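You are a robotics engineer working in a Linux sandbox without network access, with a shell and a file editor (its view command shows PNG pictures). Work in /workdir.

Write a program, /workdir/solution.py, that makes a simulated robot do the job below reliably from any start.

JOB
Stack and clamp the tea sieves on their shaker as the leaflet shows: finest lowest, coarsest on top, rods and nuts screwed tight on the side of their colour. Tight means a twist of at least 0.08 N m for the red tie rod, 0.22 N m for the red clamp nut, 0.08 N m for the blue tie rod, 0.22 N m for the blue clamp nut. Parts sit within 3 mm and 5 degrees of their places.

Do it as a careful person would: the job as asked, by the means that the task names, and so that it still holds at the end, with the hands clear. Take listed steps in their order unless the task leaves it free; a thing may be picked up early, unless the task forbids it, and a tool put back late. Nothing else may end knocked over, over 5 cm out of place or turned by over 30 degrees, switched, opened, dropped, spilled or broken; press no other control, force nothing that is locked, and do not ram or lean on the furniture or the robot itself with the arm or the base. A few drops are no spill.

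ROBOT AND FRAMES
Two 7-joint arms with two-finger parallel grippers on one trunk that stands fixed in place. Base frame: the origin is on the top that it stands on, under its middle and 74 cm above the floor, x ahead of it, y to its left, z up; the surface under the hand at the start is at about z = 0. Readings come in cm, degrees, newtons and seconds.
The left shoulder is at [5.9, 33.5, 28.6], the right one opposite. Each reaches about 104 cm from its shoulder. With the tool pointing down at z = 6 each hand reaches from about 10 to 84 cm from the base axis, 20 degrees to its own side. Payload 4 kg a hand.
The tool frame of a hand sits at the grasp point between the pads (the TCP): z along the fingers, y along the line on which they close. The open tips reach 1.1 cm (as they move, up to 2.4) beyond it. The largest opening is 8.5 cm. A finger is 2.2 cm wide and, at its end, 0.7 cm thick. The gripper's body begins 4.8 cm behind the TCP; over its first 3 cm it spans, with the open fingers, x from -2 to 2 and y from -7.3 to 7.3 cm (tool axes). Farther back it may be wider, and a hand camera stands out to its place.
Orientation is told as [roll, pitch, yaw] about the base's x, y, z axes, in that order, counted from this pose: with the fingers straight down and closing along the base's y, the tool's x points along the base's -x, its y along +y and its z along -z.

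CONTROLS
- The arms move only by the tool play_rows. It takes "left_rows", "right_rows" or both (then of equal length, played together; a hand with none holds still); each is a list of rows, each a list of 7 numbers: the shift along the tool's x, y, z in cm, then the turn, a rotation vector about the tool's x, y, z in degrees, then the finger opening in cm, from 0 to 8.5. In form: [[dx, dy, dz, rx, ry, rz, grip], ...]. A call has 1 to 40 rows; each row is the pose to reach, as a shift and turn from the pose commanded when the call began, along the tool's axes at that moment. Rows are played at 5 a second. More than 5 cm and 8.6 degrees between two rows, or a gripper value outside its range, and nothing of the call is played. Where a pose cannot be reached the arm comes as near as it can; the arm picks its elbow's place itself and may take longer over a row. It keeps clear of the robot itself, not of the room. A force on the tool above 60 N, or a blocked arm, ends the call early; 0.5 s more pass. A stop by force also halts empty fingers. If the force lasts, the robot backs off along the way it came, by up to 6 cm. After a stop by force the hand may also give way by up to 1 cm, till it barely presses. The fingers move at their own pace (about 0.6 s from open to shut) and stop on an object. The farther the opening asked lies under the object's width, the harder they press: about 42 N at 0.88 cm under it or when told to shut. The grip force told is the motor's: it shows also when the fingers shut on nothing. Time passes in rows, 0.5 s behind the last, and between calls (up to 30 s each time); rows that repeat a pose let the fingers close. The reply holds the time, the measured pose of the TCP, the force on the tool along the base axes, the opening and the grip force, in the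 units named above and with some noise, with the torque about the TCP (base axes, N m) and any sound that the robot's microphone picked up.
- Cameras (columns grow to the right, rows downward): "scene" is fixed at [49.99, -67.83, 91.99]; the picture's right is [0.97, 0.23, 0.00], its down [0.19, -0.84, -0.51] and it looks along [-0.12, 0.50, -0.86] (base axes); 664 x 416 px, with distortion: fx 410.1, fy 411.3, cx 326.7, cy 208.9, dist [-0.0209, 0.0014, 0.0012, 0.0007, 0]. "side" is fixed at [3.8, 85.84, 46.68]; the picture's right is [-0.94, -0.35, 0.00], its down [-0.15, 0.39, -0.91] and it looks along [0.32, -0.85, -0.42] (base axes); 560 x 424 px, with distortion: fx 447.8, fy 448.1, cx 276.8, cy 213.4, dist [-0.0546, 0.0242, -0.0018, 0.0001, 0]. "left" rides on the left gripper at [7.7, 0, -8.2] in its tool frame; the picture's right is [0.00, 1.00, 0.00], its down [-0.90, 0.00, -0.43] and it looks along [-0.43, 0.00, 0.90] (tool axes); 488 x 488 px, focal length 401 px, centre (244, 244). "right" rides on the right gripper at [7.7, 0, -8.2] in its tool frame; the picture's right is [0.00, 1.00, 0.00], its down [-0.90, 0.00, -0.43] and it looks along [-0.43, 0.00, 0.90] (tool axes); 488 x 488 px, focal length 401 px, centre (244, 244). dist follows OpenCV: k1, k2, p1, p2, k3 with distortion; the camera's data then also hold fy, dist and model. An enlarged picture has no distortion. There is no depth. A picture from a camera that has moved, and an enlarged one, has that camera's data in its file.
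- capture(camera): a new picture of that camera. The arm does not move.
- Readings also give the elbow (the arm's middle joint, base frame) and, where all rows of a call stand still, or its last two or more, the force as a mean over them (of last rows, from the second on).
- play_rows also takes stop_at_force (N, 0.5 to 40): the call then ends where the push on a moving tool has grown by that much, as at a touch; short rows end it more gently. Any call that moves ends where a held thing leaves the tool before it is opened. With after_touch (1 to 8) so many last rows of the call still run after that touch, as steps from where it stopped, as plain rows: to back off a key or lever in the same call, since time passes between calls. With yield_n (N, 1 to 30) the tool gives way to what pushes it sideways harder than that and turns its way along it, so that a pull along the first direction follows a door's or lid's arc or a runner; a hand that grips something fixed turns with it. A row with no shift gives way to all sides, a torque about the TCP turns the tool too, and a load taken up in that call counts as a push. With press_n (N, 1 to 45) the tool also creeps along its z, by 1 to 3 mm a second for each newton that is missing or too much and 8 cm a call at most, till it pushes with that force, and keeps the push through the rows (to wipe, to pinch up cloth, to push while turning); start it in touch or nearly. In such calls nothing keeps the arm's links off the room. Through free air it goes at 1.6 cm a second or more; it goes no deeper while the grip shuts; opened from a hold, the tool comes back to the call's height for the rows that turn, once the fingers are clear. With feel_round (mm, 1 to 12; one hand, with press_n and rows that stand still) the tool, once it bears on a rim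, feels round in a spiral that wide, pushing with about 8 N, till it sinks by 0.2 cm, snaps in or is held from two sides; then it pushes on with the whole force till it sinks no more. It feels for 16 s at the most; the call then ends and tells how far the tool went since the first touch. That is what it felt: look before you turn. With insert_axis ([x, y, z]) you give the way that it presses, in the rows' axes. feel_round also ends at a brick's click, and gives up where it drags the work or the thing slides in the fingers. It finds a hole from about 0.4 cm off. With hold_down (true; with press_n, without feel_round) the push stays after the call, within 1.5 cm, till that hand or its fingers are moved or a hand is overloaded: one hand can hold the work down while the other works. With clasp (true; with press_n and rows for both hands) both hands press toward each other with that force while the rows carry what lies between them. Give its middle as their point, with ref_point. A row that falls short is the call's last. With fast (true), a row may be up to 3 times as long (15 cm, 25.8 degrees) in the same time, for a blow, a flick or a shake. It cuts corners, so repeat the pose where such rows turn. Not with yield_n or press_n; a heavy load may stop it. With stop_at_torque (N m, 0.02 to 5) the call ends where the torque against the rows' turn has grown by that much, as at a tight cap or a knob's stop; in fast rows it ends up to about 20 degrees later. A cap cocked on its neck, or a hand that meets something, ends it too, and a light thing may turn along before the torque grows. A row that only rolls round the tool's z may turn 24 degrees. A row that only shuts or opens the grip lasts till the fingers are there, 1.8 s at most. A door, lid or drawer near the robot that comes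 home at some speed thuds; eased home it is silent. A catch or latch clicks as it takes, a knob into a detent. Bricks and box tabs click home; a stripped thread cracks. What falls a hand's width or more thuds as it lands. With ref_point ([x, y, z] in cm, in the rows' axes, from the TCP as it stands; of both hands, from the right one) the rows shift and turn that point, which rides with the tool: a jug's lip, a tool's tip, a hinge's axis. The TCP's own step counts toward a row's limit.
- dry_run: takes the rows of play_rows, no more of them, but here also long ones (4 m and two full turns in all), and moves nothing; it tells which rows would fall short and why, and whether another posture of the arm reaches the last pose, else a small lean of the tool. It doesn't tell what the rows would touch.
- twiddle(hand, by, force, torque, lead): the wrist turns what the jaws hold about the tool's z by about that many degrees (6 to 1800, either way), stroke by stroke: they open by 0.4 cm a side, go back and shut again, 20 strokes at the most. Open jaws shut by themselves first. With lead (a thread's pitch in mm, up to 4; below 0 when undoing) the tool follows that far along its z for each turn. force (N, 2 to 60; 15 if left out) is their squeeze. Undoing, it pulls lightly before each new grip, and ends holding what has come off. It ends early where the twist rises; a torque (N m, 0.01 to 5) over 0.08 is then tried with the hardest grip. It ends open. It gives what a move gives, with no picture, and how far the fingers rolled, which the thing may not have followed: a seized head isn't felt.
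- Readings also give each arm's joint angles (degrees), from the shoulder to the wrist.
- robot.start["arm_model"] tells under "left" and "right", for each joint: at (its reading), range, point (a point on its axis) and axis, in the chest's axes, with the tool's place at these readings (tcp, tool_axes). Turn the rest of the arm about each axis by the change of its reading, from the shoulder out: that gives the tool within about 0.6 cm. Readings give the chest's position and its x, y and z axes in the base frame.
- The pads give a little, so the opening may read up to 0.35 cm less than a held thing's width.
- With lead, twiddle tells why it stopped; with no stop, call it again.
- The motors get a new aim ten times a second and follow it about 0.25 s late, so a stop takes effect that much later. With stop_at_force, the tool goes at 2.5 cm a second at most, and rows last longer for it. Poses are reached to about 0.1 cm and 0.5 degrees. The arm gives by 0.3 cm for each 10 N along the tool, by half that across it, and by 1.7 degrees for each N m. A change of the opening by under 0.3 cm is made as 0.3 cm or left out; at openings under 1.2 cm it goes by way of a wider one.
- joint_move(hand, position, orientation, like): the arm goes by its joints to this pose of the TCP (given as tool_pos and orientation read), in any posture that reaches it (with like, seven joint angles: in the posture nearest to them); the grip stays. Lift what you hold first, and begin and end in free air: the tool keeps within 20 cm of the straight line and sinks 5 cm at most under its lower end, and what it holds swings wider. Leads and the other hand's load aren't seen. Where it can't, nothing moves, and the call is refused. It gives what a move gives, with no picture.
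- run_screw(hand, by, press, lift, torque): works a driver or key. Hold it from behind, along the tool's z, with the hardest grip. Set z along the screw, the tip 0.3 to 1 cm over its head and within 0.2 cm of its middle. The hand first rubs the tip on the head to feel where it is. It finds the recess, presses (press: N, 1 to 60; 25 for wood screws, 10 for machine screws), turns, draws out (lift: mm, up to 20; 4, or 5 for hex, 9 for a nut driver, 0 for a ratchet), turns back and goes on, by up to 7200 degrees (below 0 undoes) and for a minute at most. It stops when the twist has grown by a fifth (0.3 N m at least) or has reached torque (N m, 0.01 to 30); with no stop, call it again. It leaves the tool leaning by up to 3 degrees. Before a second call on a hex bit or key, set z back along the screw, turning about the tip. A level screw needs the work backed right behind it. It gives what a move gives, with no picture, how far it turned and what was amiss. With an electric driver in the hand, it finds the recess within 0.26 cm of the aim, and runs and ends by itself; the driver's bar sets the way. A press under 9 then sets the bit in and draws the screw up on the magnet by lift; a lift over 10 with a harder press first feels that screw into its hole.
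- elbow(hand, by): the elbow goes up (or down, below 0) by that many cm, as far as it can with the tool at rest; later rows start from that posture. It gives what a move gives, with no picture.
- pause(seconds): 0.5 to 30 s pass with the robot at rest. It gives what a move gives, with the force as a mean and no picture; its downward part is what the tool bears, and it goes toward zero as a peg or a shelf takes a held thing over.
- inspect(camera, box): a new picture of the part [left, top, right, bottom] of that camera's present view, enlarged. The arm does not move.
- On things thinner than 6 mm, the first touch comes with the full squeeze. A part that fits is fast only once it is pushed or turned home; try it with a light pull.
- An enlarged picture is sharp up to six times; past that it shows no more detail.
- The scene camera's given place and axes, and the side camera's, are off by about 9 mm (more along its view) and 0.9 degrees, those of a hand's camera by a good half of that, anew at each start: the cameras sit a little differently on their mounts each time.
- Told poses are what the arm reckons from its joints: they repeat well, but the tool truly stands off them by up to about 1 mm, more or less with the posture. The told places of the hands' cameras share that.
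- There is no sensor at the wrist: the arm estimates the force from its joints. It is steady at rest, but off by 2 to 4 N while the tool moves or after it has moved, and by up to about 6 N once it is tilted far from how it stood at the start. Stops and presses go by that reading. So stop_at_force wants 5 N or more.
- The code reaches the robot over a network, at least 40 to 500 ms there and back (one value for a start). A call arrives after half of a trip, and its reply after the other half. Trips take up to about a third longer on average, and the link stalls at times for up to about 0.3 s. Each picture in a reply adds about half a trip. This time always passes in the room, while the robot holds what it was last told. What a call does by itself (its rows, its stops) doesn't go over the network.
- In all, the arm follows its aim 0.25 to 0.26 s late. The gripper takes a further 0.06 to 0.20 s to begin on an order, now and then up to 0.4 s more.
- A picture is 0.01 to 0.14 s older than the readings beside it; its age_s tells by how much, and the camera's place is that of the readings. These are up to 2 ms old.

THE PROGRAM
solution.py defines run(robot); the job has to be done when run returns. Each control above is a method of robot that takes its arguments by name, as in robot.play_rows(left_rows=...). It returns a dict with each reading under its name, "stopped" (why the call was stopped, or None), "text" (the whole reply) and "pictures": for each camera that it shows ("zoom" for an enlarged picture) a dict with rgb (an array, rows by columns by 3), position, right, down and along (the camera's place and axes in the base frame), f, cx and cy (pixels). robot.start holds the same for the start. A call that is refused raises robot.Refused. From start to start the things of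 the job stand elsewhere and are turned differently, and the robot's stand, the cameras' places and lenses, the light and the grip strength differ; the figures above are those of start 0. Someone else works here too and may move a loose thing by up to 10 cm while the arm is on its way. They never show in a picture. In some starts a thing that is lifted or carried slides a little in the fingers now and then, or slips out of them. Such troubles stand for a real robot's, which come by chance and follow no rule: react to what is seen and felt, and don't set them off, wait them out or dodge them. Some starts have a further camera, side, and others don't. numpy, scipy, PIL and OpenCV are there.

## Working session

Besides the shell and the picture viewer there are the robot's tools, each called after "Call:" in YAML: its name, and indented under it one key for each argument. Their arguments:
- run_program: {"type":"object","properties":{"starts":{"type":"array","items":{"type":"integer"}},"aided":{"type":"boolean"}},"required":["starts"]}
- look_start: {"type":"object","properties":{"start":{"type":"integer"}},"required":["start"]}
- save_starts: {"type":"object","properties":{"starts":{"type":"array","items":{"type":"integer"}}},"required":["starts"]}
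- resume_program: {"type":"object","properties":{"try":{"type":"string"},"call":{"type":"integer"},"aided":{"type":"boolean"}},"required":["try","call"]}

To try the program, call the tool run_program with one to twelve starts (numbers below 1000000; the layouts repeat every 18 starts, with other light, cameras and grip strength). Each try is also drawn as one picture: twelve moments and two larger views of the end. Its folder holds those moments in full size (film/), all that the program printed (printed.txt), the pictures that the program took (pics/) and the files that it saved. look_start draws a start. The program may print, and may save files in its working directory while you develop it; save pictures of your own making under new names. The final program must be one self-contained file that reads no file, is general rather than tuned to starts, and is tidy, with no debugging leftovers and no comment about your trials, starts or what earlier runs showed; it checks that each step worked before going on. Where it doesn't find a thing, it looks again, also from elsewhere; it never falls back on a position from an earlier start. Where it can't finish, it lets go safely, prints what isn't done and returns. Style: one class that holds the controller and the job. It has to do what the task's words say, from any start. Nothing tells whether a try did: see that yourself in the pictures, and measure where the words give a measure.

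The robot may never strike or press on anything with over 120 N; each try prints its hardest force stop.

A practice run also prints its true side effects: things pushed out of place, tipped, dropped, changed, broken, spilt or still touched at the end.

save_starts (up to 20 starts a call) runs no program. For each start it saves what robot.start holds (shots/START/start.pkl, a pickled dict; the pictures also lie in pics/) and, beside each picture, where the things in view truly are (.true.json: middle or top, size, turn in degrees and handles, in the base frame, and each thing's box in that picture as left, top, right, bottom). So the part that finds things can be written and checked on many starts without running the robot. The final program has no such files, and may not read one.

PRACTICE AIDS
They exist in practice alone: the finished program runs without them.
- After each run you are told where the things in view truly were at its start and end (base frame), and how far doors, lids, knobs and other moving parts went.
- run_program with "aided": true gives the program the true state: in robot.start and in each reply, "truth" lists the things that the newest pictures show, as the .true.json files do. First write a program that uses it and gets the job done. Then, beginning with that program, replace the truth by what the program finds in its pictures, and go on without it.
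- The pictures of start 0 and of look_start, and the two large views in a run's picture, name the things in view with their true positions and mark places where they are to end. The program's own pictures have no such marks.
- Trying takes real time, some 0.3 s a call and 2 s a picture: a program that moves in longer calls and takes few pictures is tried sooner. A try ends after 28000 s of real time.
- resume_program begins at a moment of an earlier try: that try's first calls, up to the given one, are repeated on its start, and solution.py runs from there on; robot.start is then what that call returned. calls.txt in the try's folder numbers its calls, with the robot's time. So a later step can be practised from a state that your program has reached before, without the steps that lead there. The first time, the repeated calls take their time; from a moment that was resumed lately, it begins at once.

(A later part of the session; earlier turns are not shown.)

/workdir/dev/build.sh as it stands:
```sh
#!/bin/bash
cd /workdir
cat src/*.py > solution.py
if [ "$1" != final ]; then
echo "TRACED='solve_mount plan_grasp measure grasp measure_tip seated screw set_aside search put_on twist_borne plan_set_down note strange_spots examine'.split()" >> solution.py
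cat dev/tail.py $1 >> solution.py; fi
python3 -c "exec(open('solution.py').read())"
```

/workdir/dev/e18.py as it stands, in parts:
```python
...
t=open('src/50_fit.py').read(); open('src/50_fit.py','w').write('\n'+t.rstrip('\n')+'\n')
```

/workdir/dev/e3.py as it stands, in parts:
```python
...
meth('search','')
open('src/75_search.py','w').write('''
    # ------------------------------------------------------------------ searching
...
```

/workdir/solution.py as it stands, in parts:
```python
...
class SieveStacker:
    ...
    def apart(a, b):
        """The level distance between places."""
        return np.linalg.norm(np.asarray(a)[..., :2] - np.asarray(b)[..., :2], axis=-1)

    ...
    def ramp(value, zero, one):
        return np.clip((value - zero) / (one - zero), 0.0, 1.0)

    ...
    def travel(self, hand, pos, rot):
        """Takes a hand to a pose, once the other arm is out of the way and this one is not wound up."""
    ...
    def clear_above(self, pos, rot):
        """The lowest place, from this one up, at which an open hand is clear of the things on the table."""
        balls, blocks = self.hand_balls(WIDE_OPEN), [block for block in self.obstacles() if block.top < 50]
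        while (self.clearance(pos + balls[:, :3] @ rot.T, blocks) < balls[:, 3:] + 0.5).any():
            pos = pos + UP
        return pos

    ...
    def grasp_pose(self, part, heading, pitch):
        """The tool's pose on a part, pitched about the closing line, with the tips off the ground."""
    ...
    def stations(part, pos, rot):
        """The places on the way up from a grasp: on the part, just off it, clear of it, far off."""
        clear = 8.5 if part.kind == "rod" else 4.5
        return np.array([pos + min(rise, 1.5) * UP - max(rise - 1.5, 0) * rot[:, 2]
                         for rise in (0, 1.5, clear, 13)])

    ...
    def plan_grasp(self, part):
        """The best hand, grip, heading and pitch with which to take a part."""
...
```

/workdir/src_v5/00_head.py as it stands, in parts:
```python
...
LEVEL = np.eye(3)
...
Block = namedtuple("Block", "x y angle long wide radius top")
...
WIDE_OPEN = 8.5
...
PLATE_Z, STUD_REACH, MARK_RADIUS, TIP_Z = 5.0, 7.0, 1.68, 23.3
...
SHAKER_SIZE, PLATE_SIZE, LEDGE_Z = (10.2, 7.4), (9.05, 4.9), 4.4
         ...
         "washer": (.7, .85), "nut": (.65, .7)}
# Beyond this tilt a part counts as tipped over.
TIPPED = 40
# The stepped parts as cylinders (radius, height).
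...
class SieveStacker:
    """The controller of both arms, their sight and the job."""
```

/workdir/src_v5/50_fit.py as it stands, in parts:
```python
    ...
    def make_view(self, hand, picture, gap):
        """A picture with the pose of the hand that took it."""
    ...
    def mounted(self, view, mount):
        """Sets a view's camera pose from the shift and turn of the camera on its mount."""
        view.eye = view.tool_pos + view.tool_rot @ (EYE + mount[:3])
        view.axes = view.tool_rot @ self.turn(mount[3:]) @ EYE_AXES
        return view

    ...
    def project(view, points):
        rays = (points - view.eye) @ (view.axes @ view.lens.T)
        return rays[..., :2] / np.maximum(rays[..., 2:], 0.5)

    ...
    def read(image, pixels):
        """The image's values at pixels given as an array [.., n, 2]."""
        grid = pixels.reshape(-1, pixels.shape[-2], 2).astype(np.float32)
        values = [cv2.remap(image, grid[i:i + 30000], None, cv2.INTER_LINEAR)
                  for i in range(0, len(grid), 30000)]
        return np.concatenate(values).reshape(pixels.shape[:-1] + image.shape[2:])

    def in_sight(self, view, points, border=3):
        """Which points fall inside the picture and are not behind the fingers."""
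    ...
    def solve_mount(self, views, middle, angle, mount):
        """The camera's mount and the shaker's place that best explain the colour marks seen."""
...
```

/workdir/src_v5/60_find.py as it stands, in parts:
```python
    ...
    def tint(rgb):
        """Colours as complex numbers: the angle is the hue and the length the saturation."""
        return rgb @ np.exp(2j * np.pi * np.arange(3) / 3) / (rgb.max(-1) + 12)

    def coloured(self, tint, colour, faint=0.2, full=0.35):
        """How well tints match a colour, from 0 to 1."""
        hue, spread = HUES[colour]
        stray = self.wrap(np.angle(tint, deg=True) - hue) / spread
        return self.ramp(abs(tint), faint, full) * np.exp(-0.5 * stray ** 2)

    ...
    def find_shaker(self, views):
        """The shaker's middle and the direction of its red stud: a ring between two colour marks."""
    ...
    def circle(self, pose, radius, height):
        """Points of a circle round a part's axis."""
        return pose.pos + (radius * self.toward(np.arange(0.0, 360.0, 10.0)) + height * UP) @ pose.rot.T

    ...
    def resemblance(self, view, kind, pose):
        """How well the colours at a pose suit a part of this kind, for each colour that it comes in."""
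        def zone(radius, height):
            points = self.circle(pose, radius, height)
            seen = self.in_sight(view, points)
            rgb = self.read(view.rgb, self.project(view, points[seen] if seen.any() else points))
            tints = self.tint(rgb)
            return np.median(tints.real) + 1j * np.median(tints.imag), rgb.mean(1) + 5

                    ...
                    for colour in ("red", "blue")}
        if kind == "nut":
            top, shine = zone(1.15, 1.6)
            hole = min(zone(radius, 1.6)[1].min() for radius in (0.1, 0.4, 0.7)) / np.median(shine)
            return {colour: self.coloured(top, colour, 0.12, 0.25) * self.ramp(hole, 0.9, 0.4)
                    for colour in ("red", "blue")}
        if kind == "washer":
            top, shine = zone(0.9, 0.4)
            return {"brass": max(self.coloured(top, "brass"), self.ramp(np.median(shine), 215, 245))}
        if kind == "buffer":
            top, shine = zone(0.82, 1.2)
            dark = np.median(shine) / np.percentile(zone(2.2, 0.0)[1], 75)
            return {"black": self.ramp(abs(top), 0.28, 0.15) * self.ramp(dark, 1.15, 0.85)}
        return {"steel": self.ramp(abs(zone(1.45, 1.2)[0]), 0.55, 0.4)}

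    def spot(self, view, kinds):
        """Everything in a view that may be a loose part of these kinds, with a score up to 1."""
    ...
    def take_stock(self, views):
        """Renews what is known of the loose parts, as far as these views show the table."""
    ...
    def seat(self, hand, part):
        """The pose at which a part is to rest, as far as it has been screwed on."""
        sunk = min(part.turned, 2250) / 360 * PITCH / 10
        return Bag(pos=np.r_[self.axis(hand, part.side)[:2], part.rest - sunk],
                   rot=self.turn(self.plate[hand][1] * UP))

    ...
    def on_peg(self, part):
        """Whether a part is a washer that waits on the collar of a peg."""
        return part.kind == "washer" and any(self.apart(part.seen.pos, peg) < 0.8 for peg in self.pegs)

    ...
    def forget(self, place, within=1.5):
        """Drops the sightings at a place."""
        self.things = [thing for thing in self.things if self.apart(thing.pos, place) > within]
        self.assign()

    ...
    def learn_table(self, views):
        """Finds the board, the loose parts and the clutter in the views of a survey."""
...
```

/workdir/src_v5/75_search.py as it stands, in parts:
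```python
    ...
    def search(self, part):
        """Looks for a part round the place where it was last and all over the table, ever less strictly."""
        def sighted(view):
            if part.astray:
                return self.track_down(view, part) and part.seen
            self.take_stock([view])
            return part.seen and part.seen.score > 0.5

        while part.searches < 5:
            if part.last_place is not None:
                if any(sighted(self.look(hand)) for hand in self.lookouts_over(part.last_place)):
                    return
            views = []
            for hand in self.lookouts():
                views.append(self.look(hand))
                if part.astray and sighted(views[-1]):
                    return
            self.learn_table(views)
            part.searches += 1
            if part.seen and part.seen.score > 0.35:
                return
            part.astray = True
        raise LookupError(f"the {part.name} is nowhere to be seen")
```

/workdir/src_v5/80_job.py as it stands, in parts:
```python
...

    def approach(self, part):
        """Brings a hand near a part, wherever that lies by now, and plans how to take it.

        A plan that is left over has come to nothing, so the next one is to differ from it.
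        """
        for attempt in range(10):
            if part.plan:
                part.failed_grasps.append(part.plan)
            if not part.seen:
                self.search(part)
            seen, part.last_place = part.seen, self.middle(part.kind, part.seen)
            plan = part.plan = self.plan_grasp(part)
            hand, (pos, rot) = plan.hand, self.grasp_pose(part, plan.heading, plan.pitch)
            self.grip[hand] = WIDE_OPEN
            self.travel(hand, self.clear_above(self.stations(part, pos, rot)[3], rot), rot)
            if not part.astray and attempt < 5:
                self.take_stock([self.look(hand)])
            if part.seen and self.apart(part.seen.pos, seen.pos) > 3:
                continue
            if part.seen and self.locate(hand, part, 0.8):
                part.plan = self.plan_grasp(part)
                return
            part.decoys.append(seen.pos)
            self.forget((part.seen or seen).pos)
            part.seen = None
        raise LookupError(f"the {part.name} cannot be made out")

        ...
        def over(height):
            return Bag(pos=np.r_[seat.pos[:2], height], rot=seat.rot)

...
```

View /workdir/dev/m137.png

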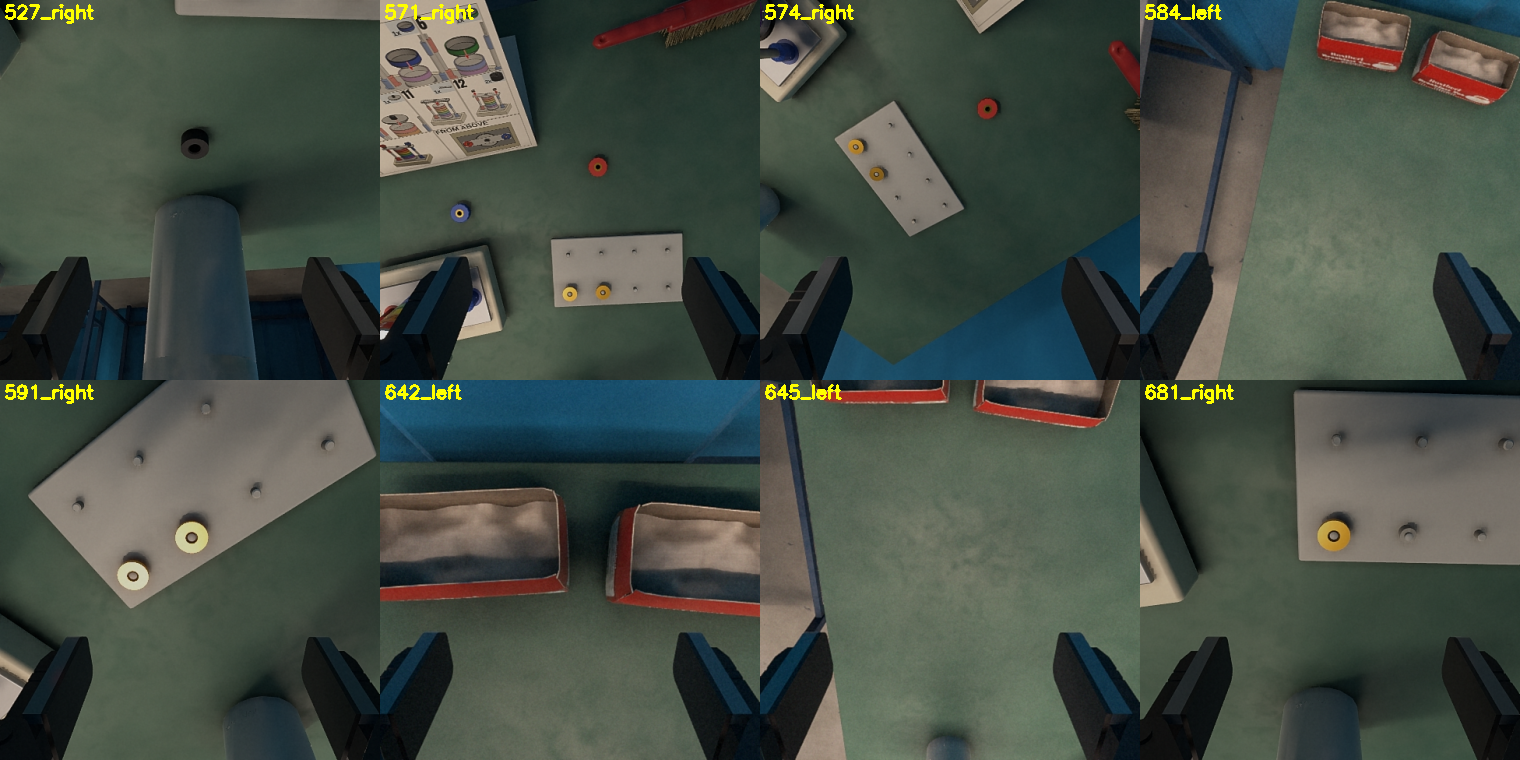

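```bash
cd /workdir && cat > dev/rp137.py <<'EOF'
import sys, json, glob, pickle, numpy as np, cv2
from types import SimpleNamespace as NS
src=''.join(open(f).read() for f in sorted(glob.glob('src/*.py')))
exec(src)
R='runs/029_start137/pics/'
start=pickle.load(open(sorted(glob.glob('shots/*/start.pkl'))[0],'rb'))
s=SieveStacker(NS(start=start))
def V(n):
    d=json.load(open(R+n+'.json')); d['rgb']=cv2.imread(R+n+'.png')[...,::-1].copy()
    return s.make_view(n.split('_')[1],d,8.5)
sv=[V(n) for n in '009_left 013_left 016_left 020_left 025_right 029_right 032_right 036_right'.split()]
m,a=s.find_shaker(sv)
for h,ns in (('right','040 043 047 051 054 058'),('left','064 067 071 075 078 082')):
    r=s.solve_mount([V(n+'_'+h) for n in ns.split()],m,a,s.mount[h]); s.mount[h]=r.mount; s.plate[h]=m,a=r.middle,r.angle
s.shaker=Block(*m[:2],a,*SHAKER_SIZE,0,PLATE_Z)
def show(t): print(t,[(np.round(x.pos,1).tolist(),round(float(x.score),2)) for x in s.things if x.kind=='washer'])
s.learn_table([s.mounted(v,s.mount[v.hand]) for v in sv]); show('survey')
def place(i):
    p=s.parts[i]
    if p.seen: s.forget(p.seen.pos)
    p.placed=True; p.seen=s.seat('right',p)
for i,n in enumerate('088_right 138_right 185_left 219_left 258_right 292_left 325_right 355_left 386_right 418_left 450_right 491_left 527_right'.split()):
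    s.take_stock([V(n)]); show(n); place(i)
s.learn_table([V(n) for n in '564_right 567_right 571_right 574_right 578_left 581_left 584_left 587_left'.split()]); show('survey2')
s.take_stock([V('591_right')]); show('591')
for n in ('088_right','138_right','450_right','591_right','681_right'):
    v=V(n)
    for p in ([30,-38.2,1.8],[29,-44.1,1.8]):
        pose=Bag(pos=np.array(p),rot=LEVEL); pts=s.circle(pose,.9,.4)
        rgb=s.read(v.rgb,s.project(v,pts)); t=s.tint(rgb); t=np.median(t.real)+1j*np.median(t.imag)
        print(n,p,s.in_sight(v,pts).mean(),np.median(rgb,0),round(abs(t),2),round(np.angle(t,deg=True)),s.resemblance(v,'washer',pose))
EOF
python3 dev/rp137.py
```

```text
survey [([29.0, -44.0, 1.8], 0.85), ([30.0, -38.1, 1.8], 0.58), ([51.4, -48.8, -0.0], 0.06), ([34.6, -51.3, 1.8], 0.13), ([74.9, 36.5, -0.0], 0.1)]
088_right [([34.7, -50.8, 1.8], 0.12), ([74.9, 36.5, -0.0], 0.1)]
138_right [([30.0, -38.1, 1.8], 0.15), ([74.9, 36.5, -0.0], 0.1)]
185_left [([30.0, -38.1, 1.8], 0.15), ([74.9, 36.5, -0.0], 0.1)]
219_left [([16.5, 5.3, 0.0], 0.2), ([9.9, 18.5, 0.0], 0.16), ([30.0, -38.1, 1.8], 0.15), ([74.9, 36.5, -0.0], 0.1)]
258_right [([16.5, 5.3, 0.0], 0.2), ([9.9, 18.5, 0.0], 0.16), ([30.0, -38.1, 1.8], 0.15), ([74.9, 36.5, -0.0], 0.1)]
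292_left [([16.5, 5.3, 0.0], 0.2), ([9.9, 18.5, 0.0], 0.16), ([30.0, -38.1, 1.8], 0.15), ([74.9, 36.5, -0.0], 0.1)]
325_right [([9.9, 18.5, 0.0], 0.16), ([30.0, -38.1, 1.8], 0.15), ([74.9, 36.5, -0.0], 0.1)]
355_left [([9.9, 18.5, 0.0], 0.16), ([30.0, -38.1, 1.8], 0.15), ([74.9, 36.5, -0.0], 0.1)]
386_right [([30.0, -38.1, 1.8], 0.15), ([74.9, 36.5, -0.0], 0.1)]
418_left [([30.0, -38.1, 1.8], 0.15), ([74.9, 36.5, -0.0], 0.1)]
450_right [([30.0, -38.2, 1.8], 0.83), ([74.9, 36.5, -0.0], 0.1)]
491_left [([30.0, -38.2, 1.8], 0.83), ([74.9, 36.5, -0.0], 0.1)]
527_right [([30.0, -38.2, 1.8], 0.83), ([74.9, 36.5, -0.0], 0.1)]
survey2 [([29.9, -38.2, 1.8], 0.71), ([28.9, -44.1, 1.8], 0.78), ([73.9, 36.3, 0.0], 0.21), ([72.1, -53.4, -0.0], 0.12)]
591 [([28.9, -44.1, 1.8], 0.25), ([73.9, 36.3, 0.0], 0.21), ([72.1, -53.4, -0.0], 0.12)]
088_right [30, -38.2, 1.8] 1.0 [197.0127  196.1875  165.20312] 0.15 59 {'brass': np.float64(0.0)}
088_right [29, -44.1, 1.8] 1.0 [196.45215 195.62354 164.87207] 0.15 60 {'brass': np.float64(0.0)}
138_right [30, -38.2, 1.8] 1.0 [208.17871 207.09375 157.38037] 0.23 58 {'brass': np.float64(0.16174237681047676)}
138_right [29, -44.1, 1.8] 1.0 [207.11768 206.50781 168.60205] 0.17 58 {'brass': np.float64(0.0)}
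450_right [30, -38.2, 1.8] 0.8888888888888888 [195.82031 151.17188  56.53125] 0.59 42 {'brass': np.float64(0.99232929232276)}
450_right [29, -44.1, 1.8] 0.0 [0. 0. 0.] 0.0 0 {'brass': np.float64(0.0)}
591_right [30, -38.2, 1.8] 1.0 [208.      207.18652 176.84375] 0.14 59 {'brass': np.float64(0.0)}
591_right [29, -44.1, 1.8] 1.0 [206.61865 205.30664 151.1748 ] 0.25 59 {'brass': np.float64(0.2830538441266386)}
681_right [30, -38.2, 1.8] 1.0 [191.98438  147.92188   51.953125] 0.61 42 {'brass': np.float64(0.992898186987812)}
681_right [29, -44.1, 1.8] 1.0 [115.75244 107.77051  97.66943] 0.12 34 {'brass': np.float64(0.0)}
```

```bash
cd /workdir && cp solution.py dev/solution_029.py && python3 - <<'EOF'
def sub(f,old,new):
    s=open(f).read(); assert s.count(old)==1,(f,old,s.count(old)); open(f,'w').write(s.replace(old,new))
sub('src/60_find.py','''            return {"brass": max(self.coloured(top, "brass"), self.ramp(np.median(shine), 215, 245))}
''','''            contrast = np.median(shine) / np.median(zone(2.2, 0.0)[1])
            glare = self.coloured(top, "yellow", 0.04, 0.12) * self.ramp(contrast, 1.15, 1.45)
            return {"brass": max(self.coloured(top, "brass"), glare * self.ramp(np.median(shine), 140, 175),
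                                 self.ramp(np.median(shine), 215, 245))}
''')
sub('src/00_head.py','''# Beyond this tilt a part counts as tipped over.
''','''# A sighting that scores less than this may well be something else.
FAINT = 0.35
# Beyond this tilt a part counts as tipped over.
''')
sub('src/75_search.py','part.seen.score > 0.35','part.seen.score > FAINT')
sub('src/80_job.py','''    def approach(self, part):
''','''    def reach_over(self, part):
        """Plans a grasp and takes the open hand above it; a faint sighting out of reach is dropped."""
        try:
            plan = part.plan = self.plan_grasp(part)
            pos, rot = self.grasp_pose(part, plan.heading, plan.pitch)
            self.grip[plan.hand] = WIDE_OPEN
            self.travel(plan.hand, self.clear_above(self.stations(part, pos, rot)[3], rot), rot)
        except RuntimeError:
            if part.seen.score < FAINT:
                self.forget(part.seen.pos)
            raise
        return plan.hand

    def approach(self, part):
''')
sub('src/80_job.py','''            plan = part.plan = self.plan_grasp(part)
            hand, (pos, rot) = plan.hand, self.grasp_pose(part, plan.heading, plan.pitch)
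            self.grip[hand] = WIDE_OPEN
            self.travel(hand, self.clear_above(self.stations(part, pos, rot)[3], rot), rot)
''','''            hand = self.reach_over(part)
''')
EOF
python3 dev/rp137.py | cut -c1-220
cat > dev/wash.py <<'EOF'
import os
os.environ['OMP_NUM_THREADS']=os.environ['OPENBLAS_NUM_THREADS']='1'
import sys, json, glob, pickle, numpy as np, cv2
from types import SimpleNamespace as NS
from multiprocessing import Pool
cv2.setNumThreads(1)
old={}; exec(open('dev/solution_029.py').read(),old)
exec(''.join(open(f).read() for f in sorted(glob.glob('src/*.py'))))
start=pickle.load(open(sorted(glob.glob('shots/*/start.pkl'))[0],'rb'))
def one(R):
    s=SieveStacker(NS(start=start))
    def V(n):
        d=json.load(open(f'{R}/pics/{n}.json')); d['rgb']=cv2.imread(f'{R}/pics/{n}.png')[...,::-1].copy()
        return s.make_view(n.split('_')[1],d,8.5)
    ns=sorted((os.path.basename(f)[:-4] for f in glob.glob(R+'/pics/*t.png')),key=lambda n:int(n.split('_')[0]))
    ns=[n for n in ns if not n.startswith('000')]
    sv=[V(n) for n in ns[:8]]; m,a=s.find_shaker(sv)
    for g in (ns[8:14],ns[14:20]):
        h=g[0].split('_')[1]
        r=s.solve_mount([V(n) for n in g],m,a,s.mount[h]); s.mount[h]=r.mount; s.plate[h]=m,a=r.middle,r.angle
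    if len(s.plate)<2: return R,[]
    s.shaker=Block(*m[:2],a,*SHAKER_SIZE,0,PLATE_Z)
    s.learn_table([s.mounted(v,s.mount[v.hand]) for v in sv])
    true=[p.seen.pos for p in s.parts if p.kind=='washer' and p.seen and s.on_peg(p)]
    out=[]
    for n in ns[:8]+ns[20:]:
        v=V(n)
        for x in s.spot(v,['washer']):
            new=s.resemblance(v,'washer',x)['brass']; o=old['SieveStacker'].resemblance(s,v,'washer',x)['brass']
            out.append((n,any(s.apart(x.pos,t)<0.8 for t in true),float(x.score*o/new),float(x.score),np.round(x.pos,1).tolist(),len(true)))
    return R,out
if __name__=='__main__':
    res=Pool(min(os.cpu_count(),6)).map(one,sorted(glob.glob('runs/02[689]_start*')))
    rows=[(R,)+o for R,os_ in res for o in os_]
    for real in (True,False):
        A=np.array([r[3:5] for r in rows if r[2]==real])
        print('real' if real else 'false',len(A),'>0.2 old/new',(A>0.2).sum(0),'>0.35',(A>0.35).sum(0),'>0.5',(A>0.5).sum(0))
    for r in sorted((r for r in rows if not r[2] and r[4]>0.2 and r[4]>r[3]+0.03),key=lambda r:-r[4])[:20]: print(r[0][5:],r[1],round(r[3],2),round(r[4],2),r[5],r[6])
EOF
time python3 dev/wash.py
```

```text
survey [([29.0, -44.0, 1.8], 0.85), ([30.0, -38.1, 1.8], 0.86), ([51.4, -48.8, -0.0], 0.06), ([34.6, -51.3, 1.8], 0.13), ([74.9, 36.5, -0.0], 0.1)]
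088_right [([30.0, -38.2, 1.8], 0.76), ([28.9, -44.1, 1.8], 0.75), ([34.7, -50.8, 1.8], 0.12), ([74.9, 36.5, -0.0], 0.1)]
138_right [([29.0, -44.0, 1.8], 0.79), ([30.0, -38.1, 1.8], 0.63), ([74.9, 36.5, -0.0], 0.1)]
185_left [([29.0, -44.0, 1.8], 0.79), ([30.0, -38.1, 1.8], 0.63), ([74.9, 36.5, -0.0], 0.1)]
219_left [([16.5, 5.3, 0.0], 0.2), ([9.9, 18.5, 0.0], 0.16), ([29.0, -44.0, 1.8], 0.79), ([30.0, -38.1, 1.8], 0.63), ([74.9, 36.5, -0.0], 0.1)]
258_right [([16.5, 5.3, 0.0], 0.2), ([9.9, 18.5, 0.0], 0.16), ([29.0, -44.0, 1.8], 0.79), ([30.0, -38.1, 1.8], 0.63), ([74.9, 36.5, -0.0], 0.1)]
292_left [([16.5, 5.3, 0.0], 0.2), ([9.9, 18.5, 0.0], 0.16), ([29.0, -44.0, 1.8], 0.79), ([30.0, -38.1, 1.8], 0.63), ([74.9, 36.5, -0.0], 0.1)]
325_right [([9.9, 18.5, 0.0], 0.16), ([29.0, -44.0, 1.8], 0.79), ([30.0, -38.1, 1.8], 0.63), ([74.9, 36.5, -0.0], 0.1)]
355_left [([9.9, 18.5, 0.0], 0.16), ([29.0, -44.0, 1.8], 0.79), ([30.0, -38.1, 1.8], 0.63), ([74.9, 36.5, -0.0], 0.1)]
386_right [([29.0, -44.0, 1.8], 0.79), ([30.0, -38.1, 1.8], 0.63), ([74.9, 36.5, -0.0], 0.1)]
418_left [([29.0, -44.0, 1.8], 0.79), ([30.0, -38.1, 1.8], 0.63), ([74.9, 36.5, -0.0], 0.1)]
450_right [([30.0, -38.2, 1.8], 0.83), ([29.0, -44.0, 1.8], 0.79), ([74.9, 36.5, -0.0], 0.1)]
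491_left [([30.0, -38.2, 1.8], 0.83), ([29.0, -44.0, 1.8], 0.79), ([74.9, 36.5, -0.0], 0.1)]
527_right [([30.0, -38.2, 1.8], 0.83), ([29.0, -44.0, 1.8], 0.79), ([74.9, 36.5, -0.0], 0.1)]
survey2 [([29.9, -38.2, 1.8], 0.71), ([28.9, -44.1, 1.8], 0.78), ([73.9, 36.3, 0.0], 0.21), ([72.1, -53.4, -0.0], 0.12)]
591 [([28.9, -44.1, 1.8], 0.75), ([30.0, -38.2, 1.8], 0.75), ([73.9, 36.3, 0.0], 0.21), ([72.1, -53.4, -0.0], 0.12)]
088_right [30, -38.2, 1.8] 1.0 [197.0127  196.1875  165.20312] 0.15 59 {'brass': np.float64(0.9171995984187884)}
088_right [29, -44.1, 1.8] 1.0 [196.45215 195.62354 164.87207] 0.15 60 {'brass': np.float64(0.8922284770114656)}
138_right [30, -38.2, 1.8] 1.0 [208.17871 207.09375 157.38037] 0.23 58 {'brass': np.float64(0.7639375169343389)}
138_right [29, -44.1, 1.8] 1.0 [207.11768 206.50781 168.60205] 0.17 58 {'brass': np.float64(0.9422460186056009)}
450_right [30, -38.2, 1.8] 0.8888888888888888 [195.82031 151.17188  56.53125] 0.59 42 {'brass': np.float64(0.99232929232276)}
450_right [29, -44.1, 1.8] 0.0 [0. 0. 0.] 0.0 0 {'brass': np.float64(0.0)}
591_right [30, -38.2, 1.8] 1.0 [208.      207.18652 176.84375] 0.14 59 {'brass': np.float64(0.8967973890613272)}
591_right [29, -44.1, 1.8] 1.0 [206.61865 205.30664 151.1748 ] 0.25 59 {'brass': np.float64(0.9223848124312721)}
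681_right [30, -38.2, 1.8] 1.0 [191.98438  147.92188   51.953125] 0.61 42 {'brass': np.float64(0.992898186987812)}
681_right [29, -44.1, 1.8] 1.0 [115.75244 107.77051  97.66943] 0.12 34 {'brass': np.float64(0.0)}
Still running in the background as job /tmp/bash_jobs.1000/57c6e573485b (pid 8456).
```

```bash
J=/tmp/bash_jobs.1000/57c6e573485b; for i in $(seq 50); do [ -f $J/rc ] && break; sleep 10; done; cat $J/rc; tail -n +27 $J/stdout; tail -5 $J/stderr; nproc; ps aux | grep wash.py | head -8
```

```text
0
real 1312 >0.2 old/new [1288 1307] >0.35 [1250 1278] >0.5 [1173 1205]
false 768 >0.2 old/new [302 305] >0.35 [104 104] >0.5 [61 62]
028_start128 740_left 0.46 0.62 [28.0, 15.6, 5.0] 2
026_start119 034_right 0.0 0.32 [44.6, -37.1, -0.0] 2
028_start127 613_left 0.0 0.28 [40.9, 25.0, 5.0] 2
029_start136 029_right 0.02 0.25 [27.9, 5.5, 5.0] 1

real	9m14.452s
user	16m48.913s
sys	0m15.360s
2
agent     8497  0.0  0.0   4320  2584 ?        S    17:23   0:00 grep wash.py
```

```bash
cd /workdir && dev/build.sh final && python3 dev/unused.py && awk 'length>110' solution.py | wc -l && diff dev/solution_029.py solution.py; cp -r src src_v6
```

```text
class SieveStacker 150
[]
['                print("Setback:", setback)', '                print("Stopped:", trouble)', '        print("Not done: " + ", ".join(undone) if undone else "The sieves are stacked and clamped.")']
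0
103a104,105
> # A sighting that scores less than this may well be something else.
> FAINT = 0.35
1051c1053,1056
<             return {"brass": max(self.coloured(top, "brass"), self.ramp(np.median(shine), 215, 245))}
---
>             contrast = np.median(shine) / np.median(zone(2.2, 0.0)[1])
>             glare = self.coloured(top, "yellow", 0.04, 0.12) * self.ramp(contrast, 1.15, 1.45)
>             return {"brass": max(self.coloured(top, "brass"), glare * self.ramp(np.median(shine), 140, 175),
>                                  self.ramp(np.median(shine), 215, 245))}
1502c1507
<             if part.seen and part.seen.score > 0.35:
---
>             if part.seen and part.seen.score > FAINT:
1508a1514,1526
>     def reach_over(self, part):
>         """Plans a grasp and takes the open hand above it; a faint sighting out of reach is dropped."""
>         try:
>             plan = part.plan = self.plan_grasp(part)
>             pos, rot = self.grasp_pose(part, plan.heading, plan.pitch)
>             self.grip[plan.hand] = WIDE_OPEN
>             self.travel(plan.hand, self.clear_above(self.stations(part, pos, rot)[3], rot), rot)
>         except RuntimeError:
>             if part.seen.score < FAINT:
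>                 self.forget(part.seen.pos)
>             raise
>         return plan.hand
> 
1520,1523c1538
<             plan = part.plan = self.plan_grasp(part)
<             hand, (pos, rot) = plan.hand, self.grasp_pose(part, plan.heading, plan.pitch)
<             self.grip[hand] = WIDE_OPEN
<             self.travel(hand, self.clear_above(self.stations(part, pos, rot)[3], rot), rot)
---
>             hand = self.reach_over(part)
```

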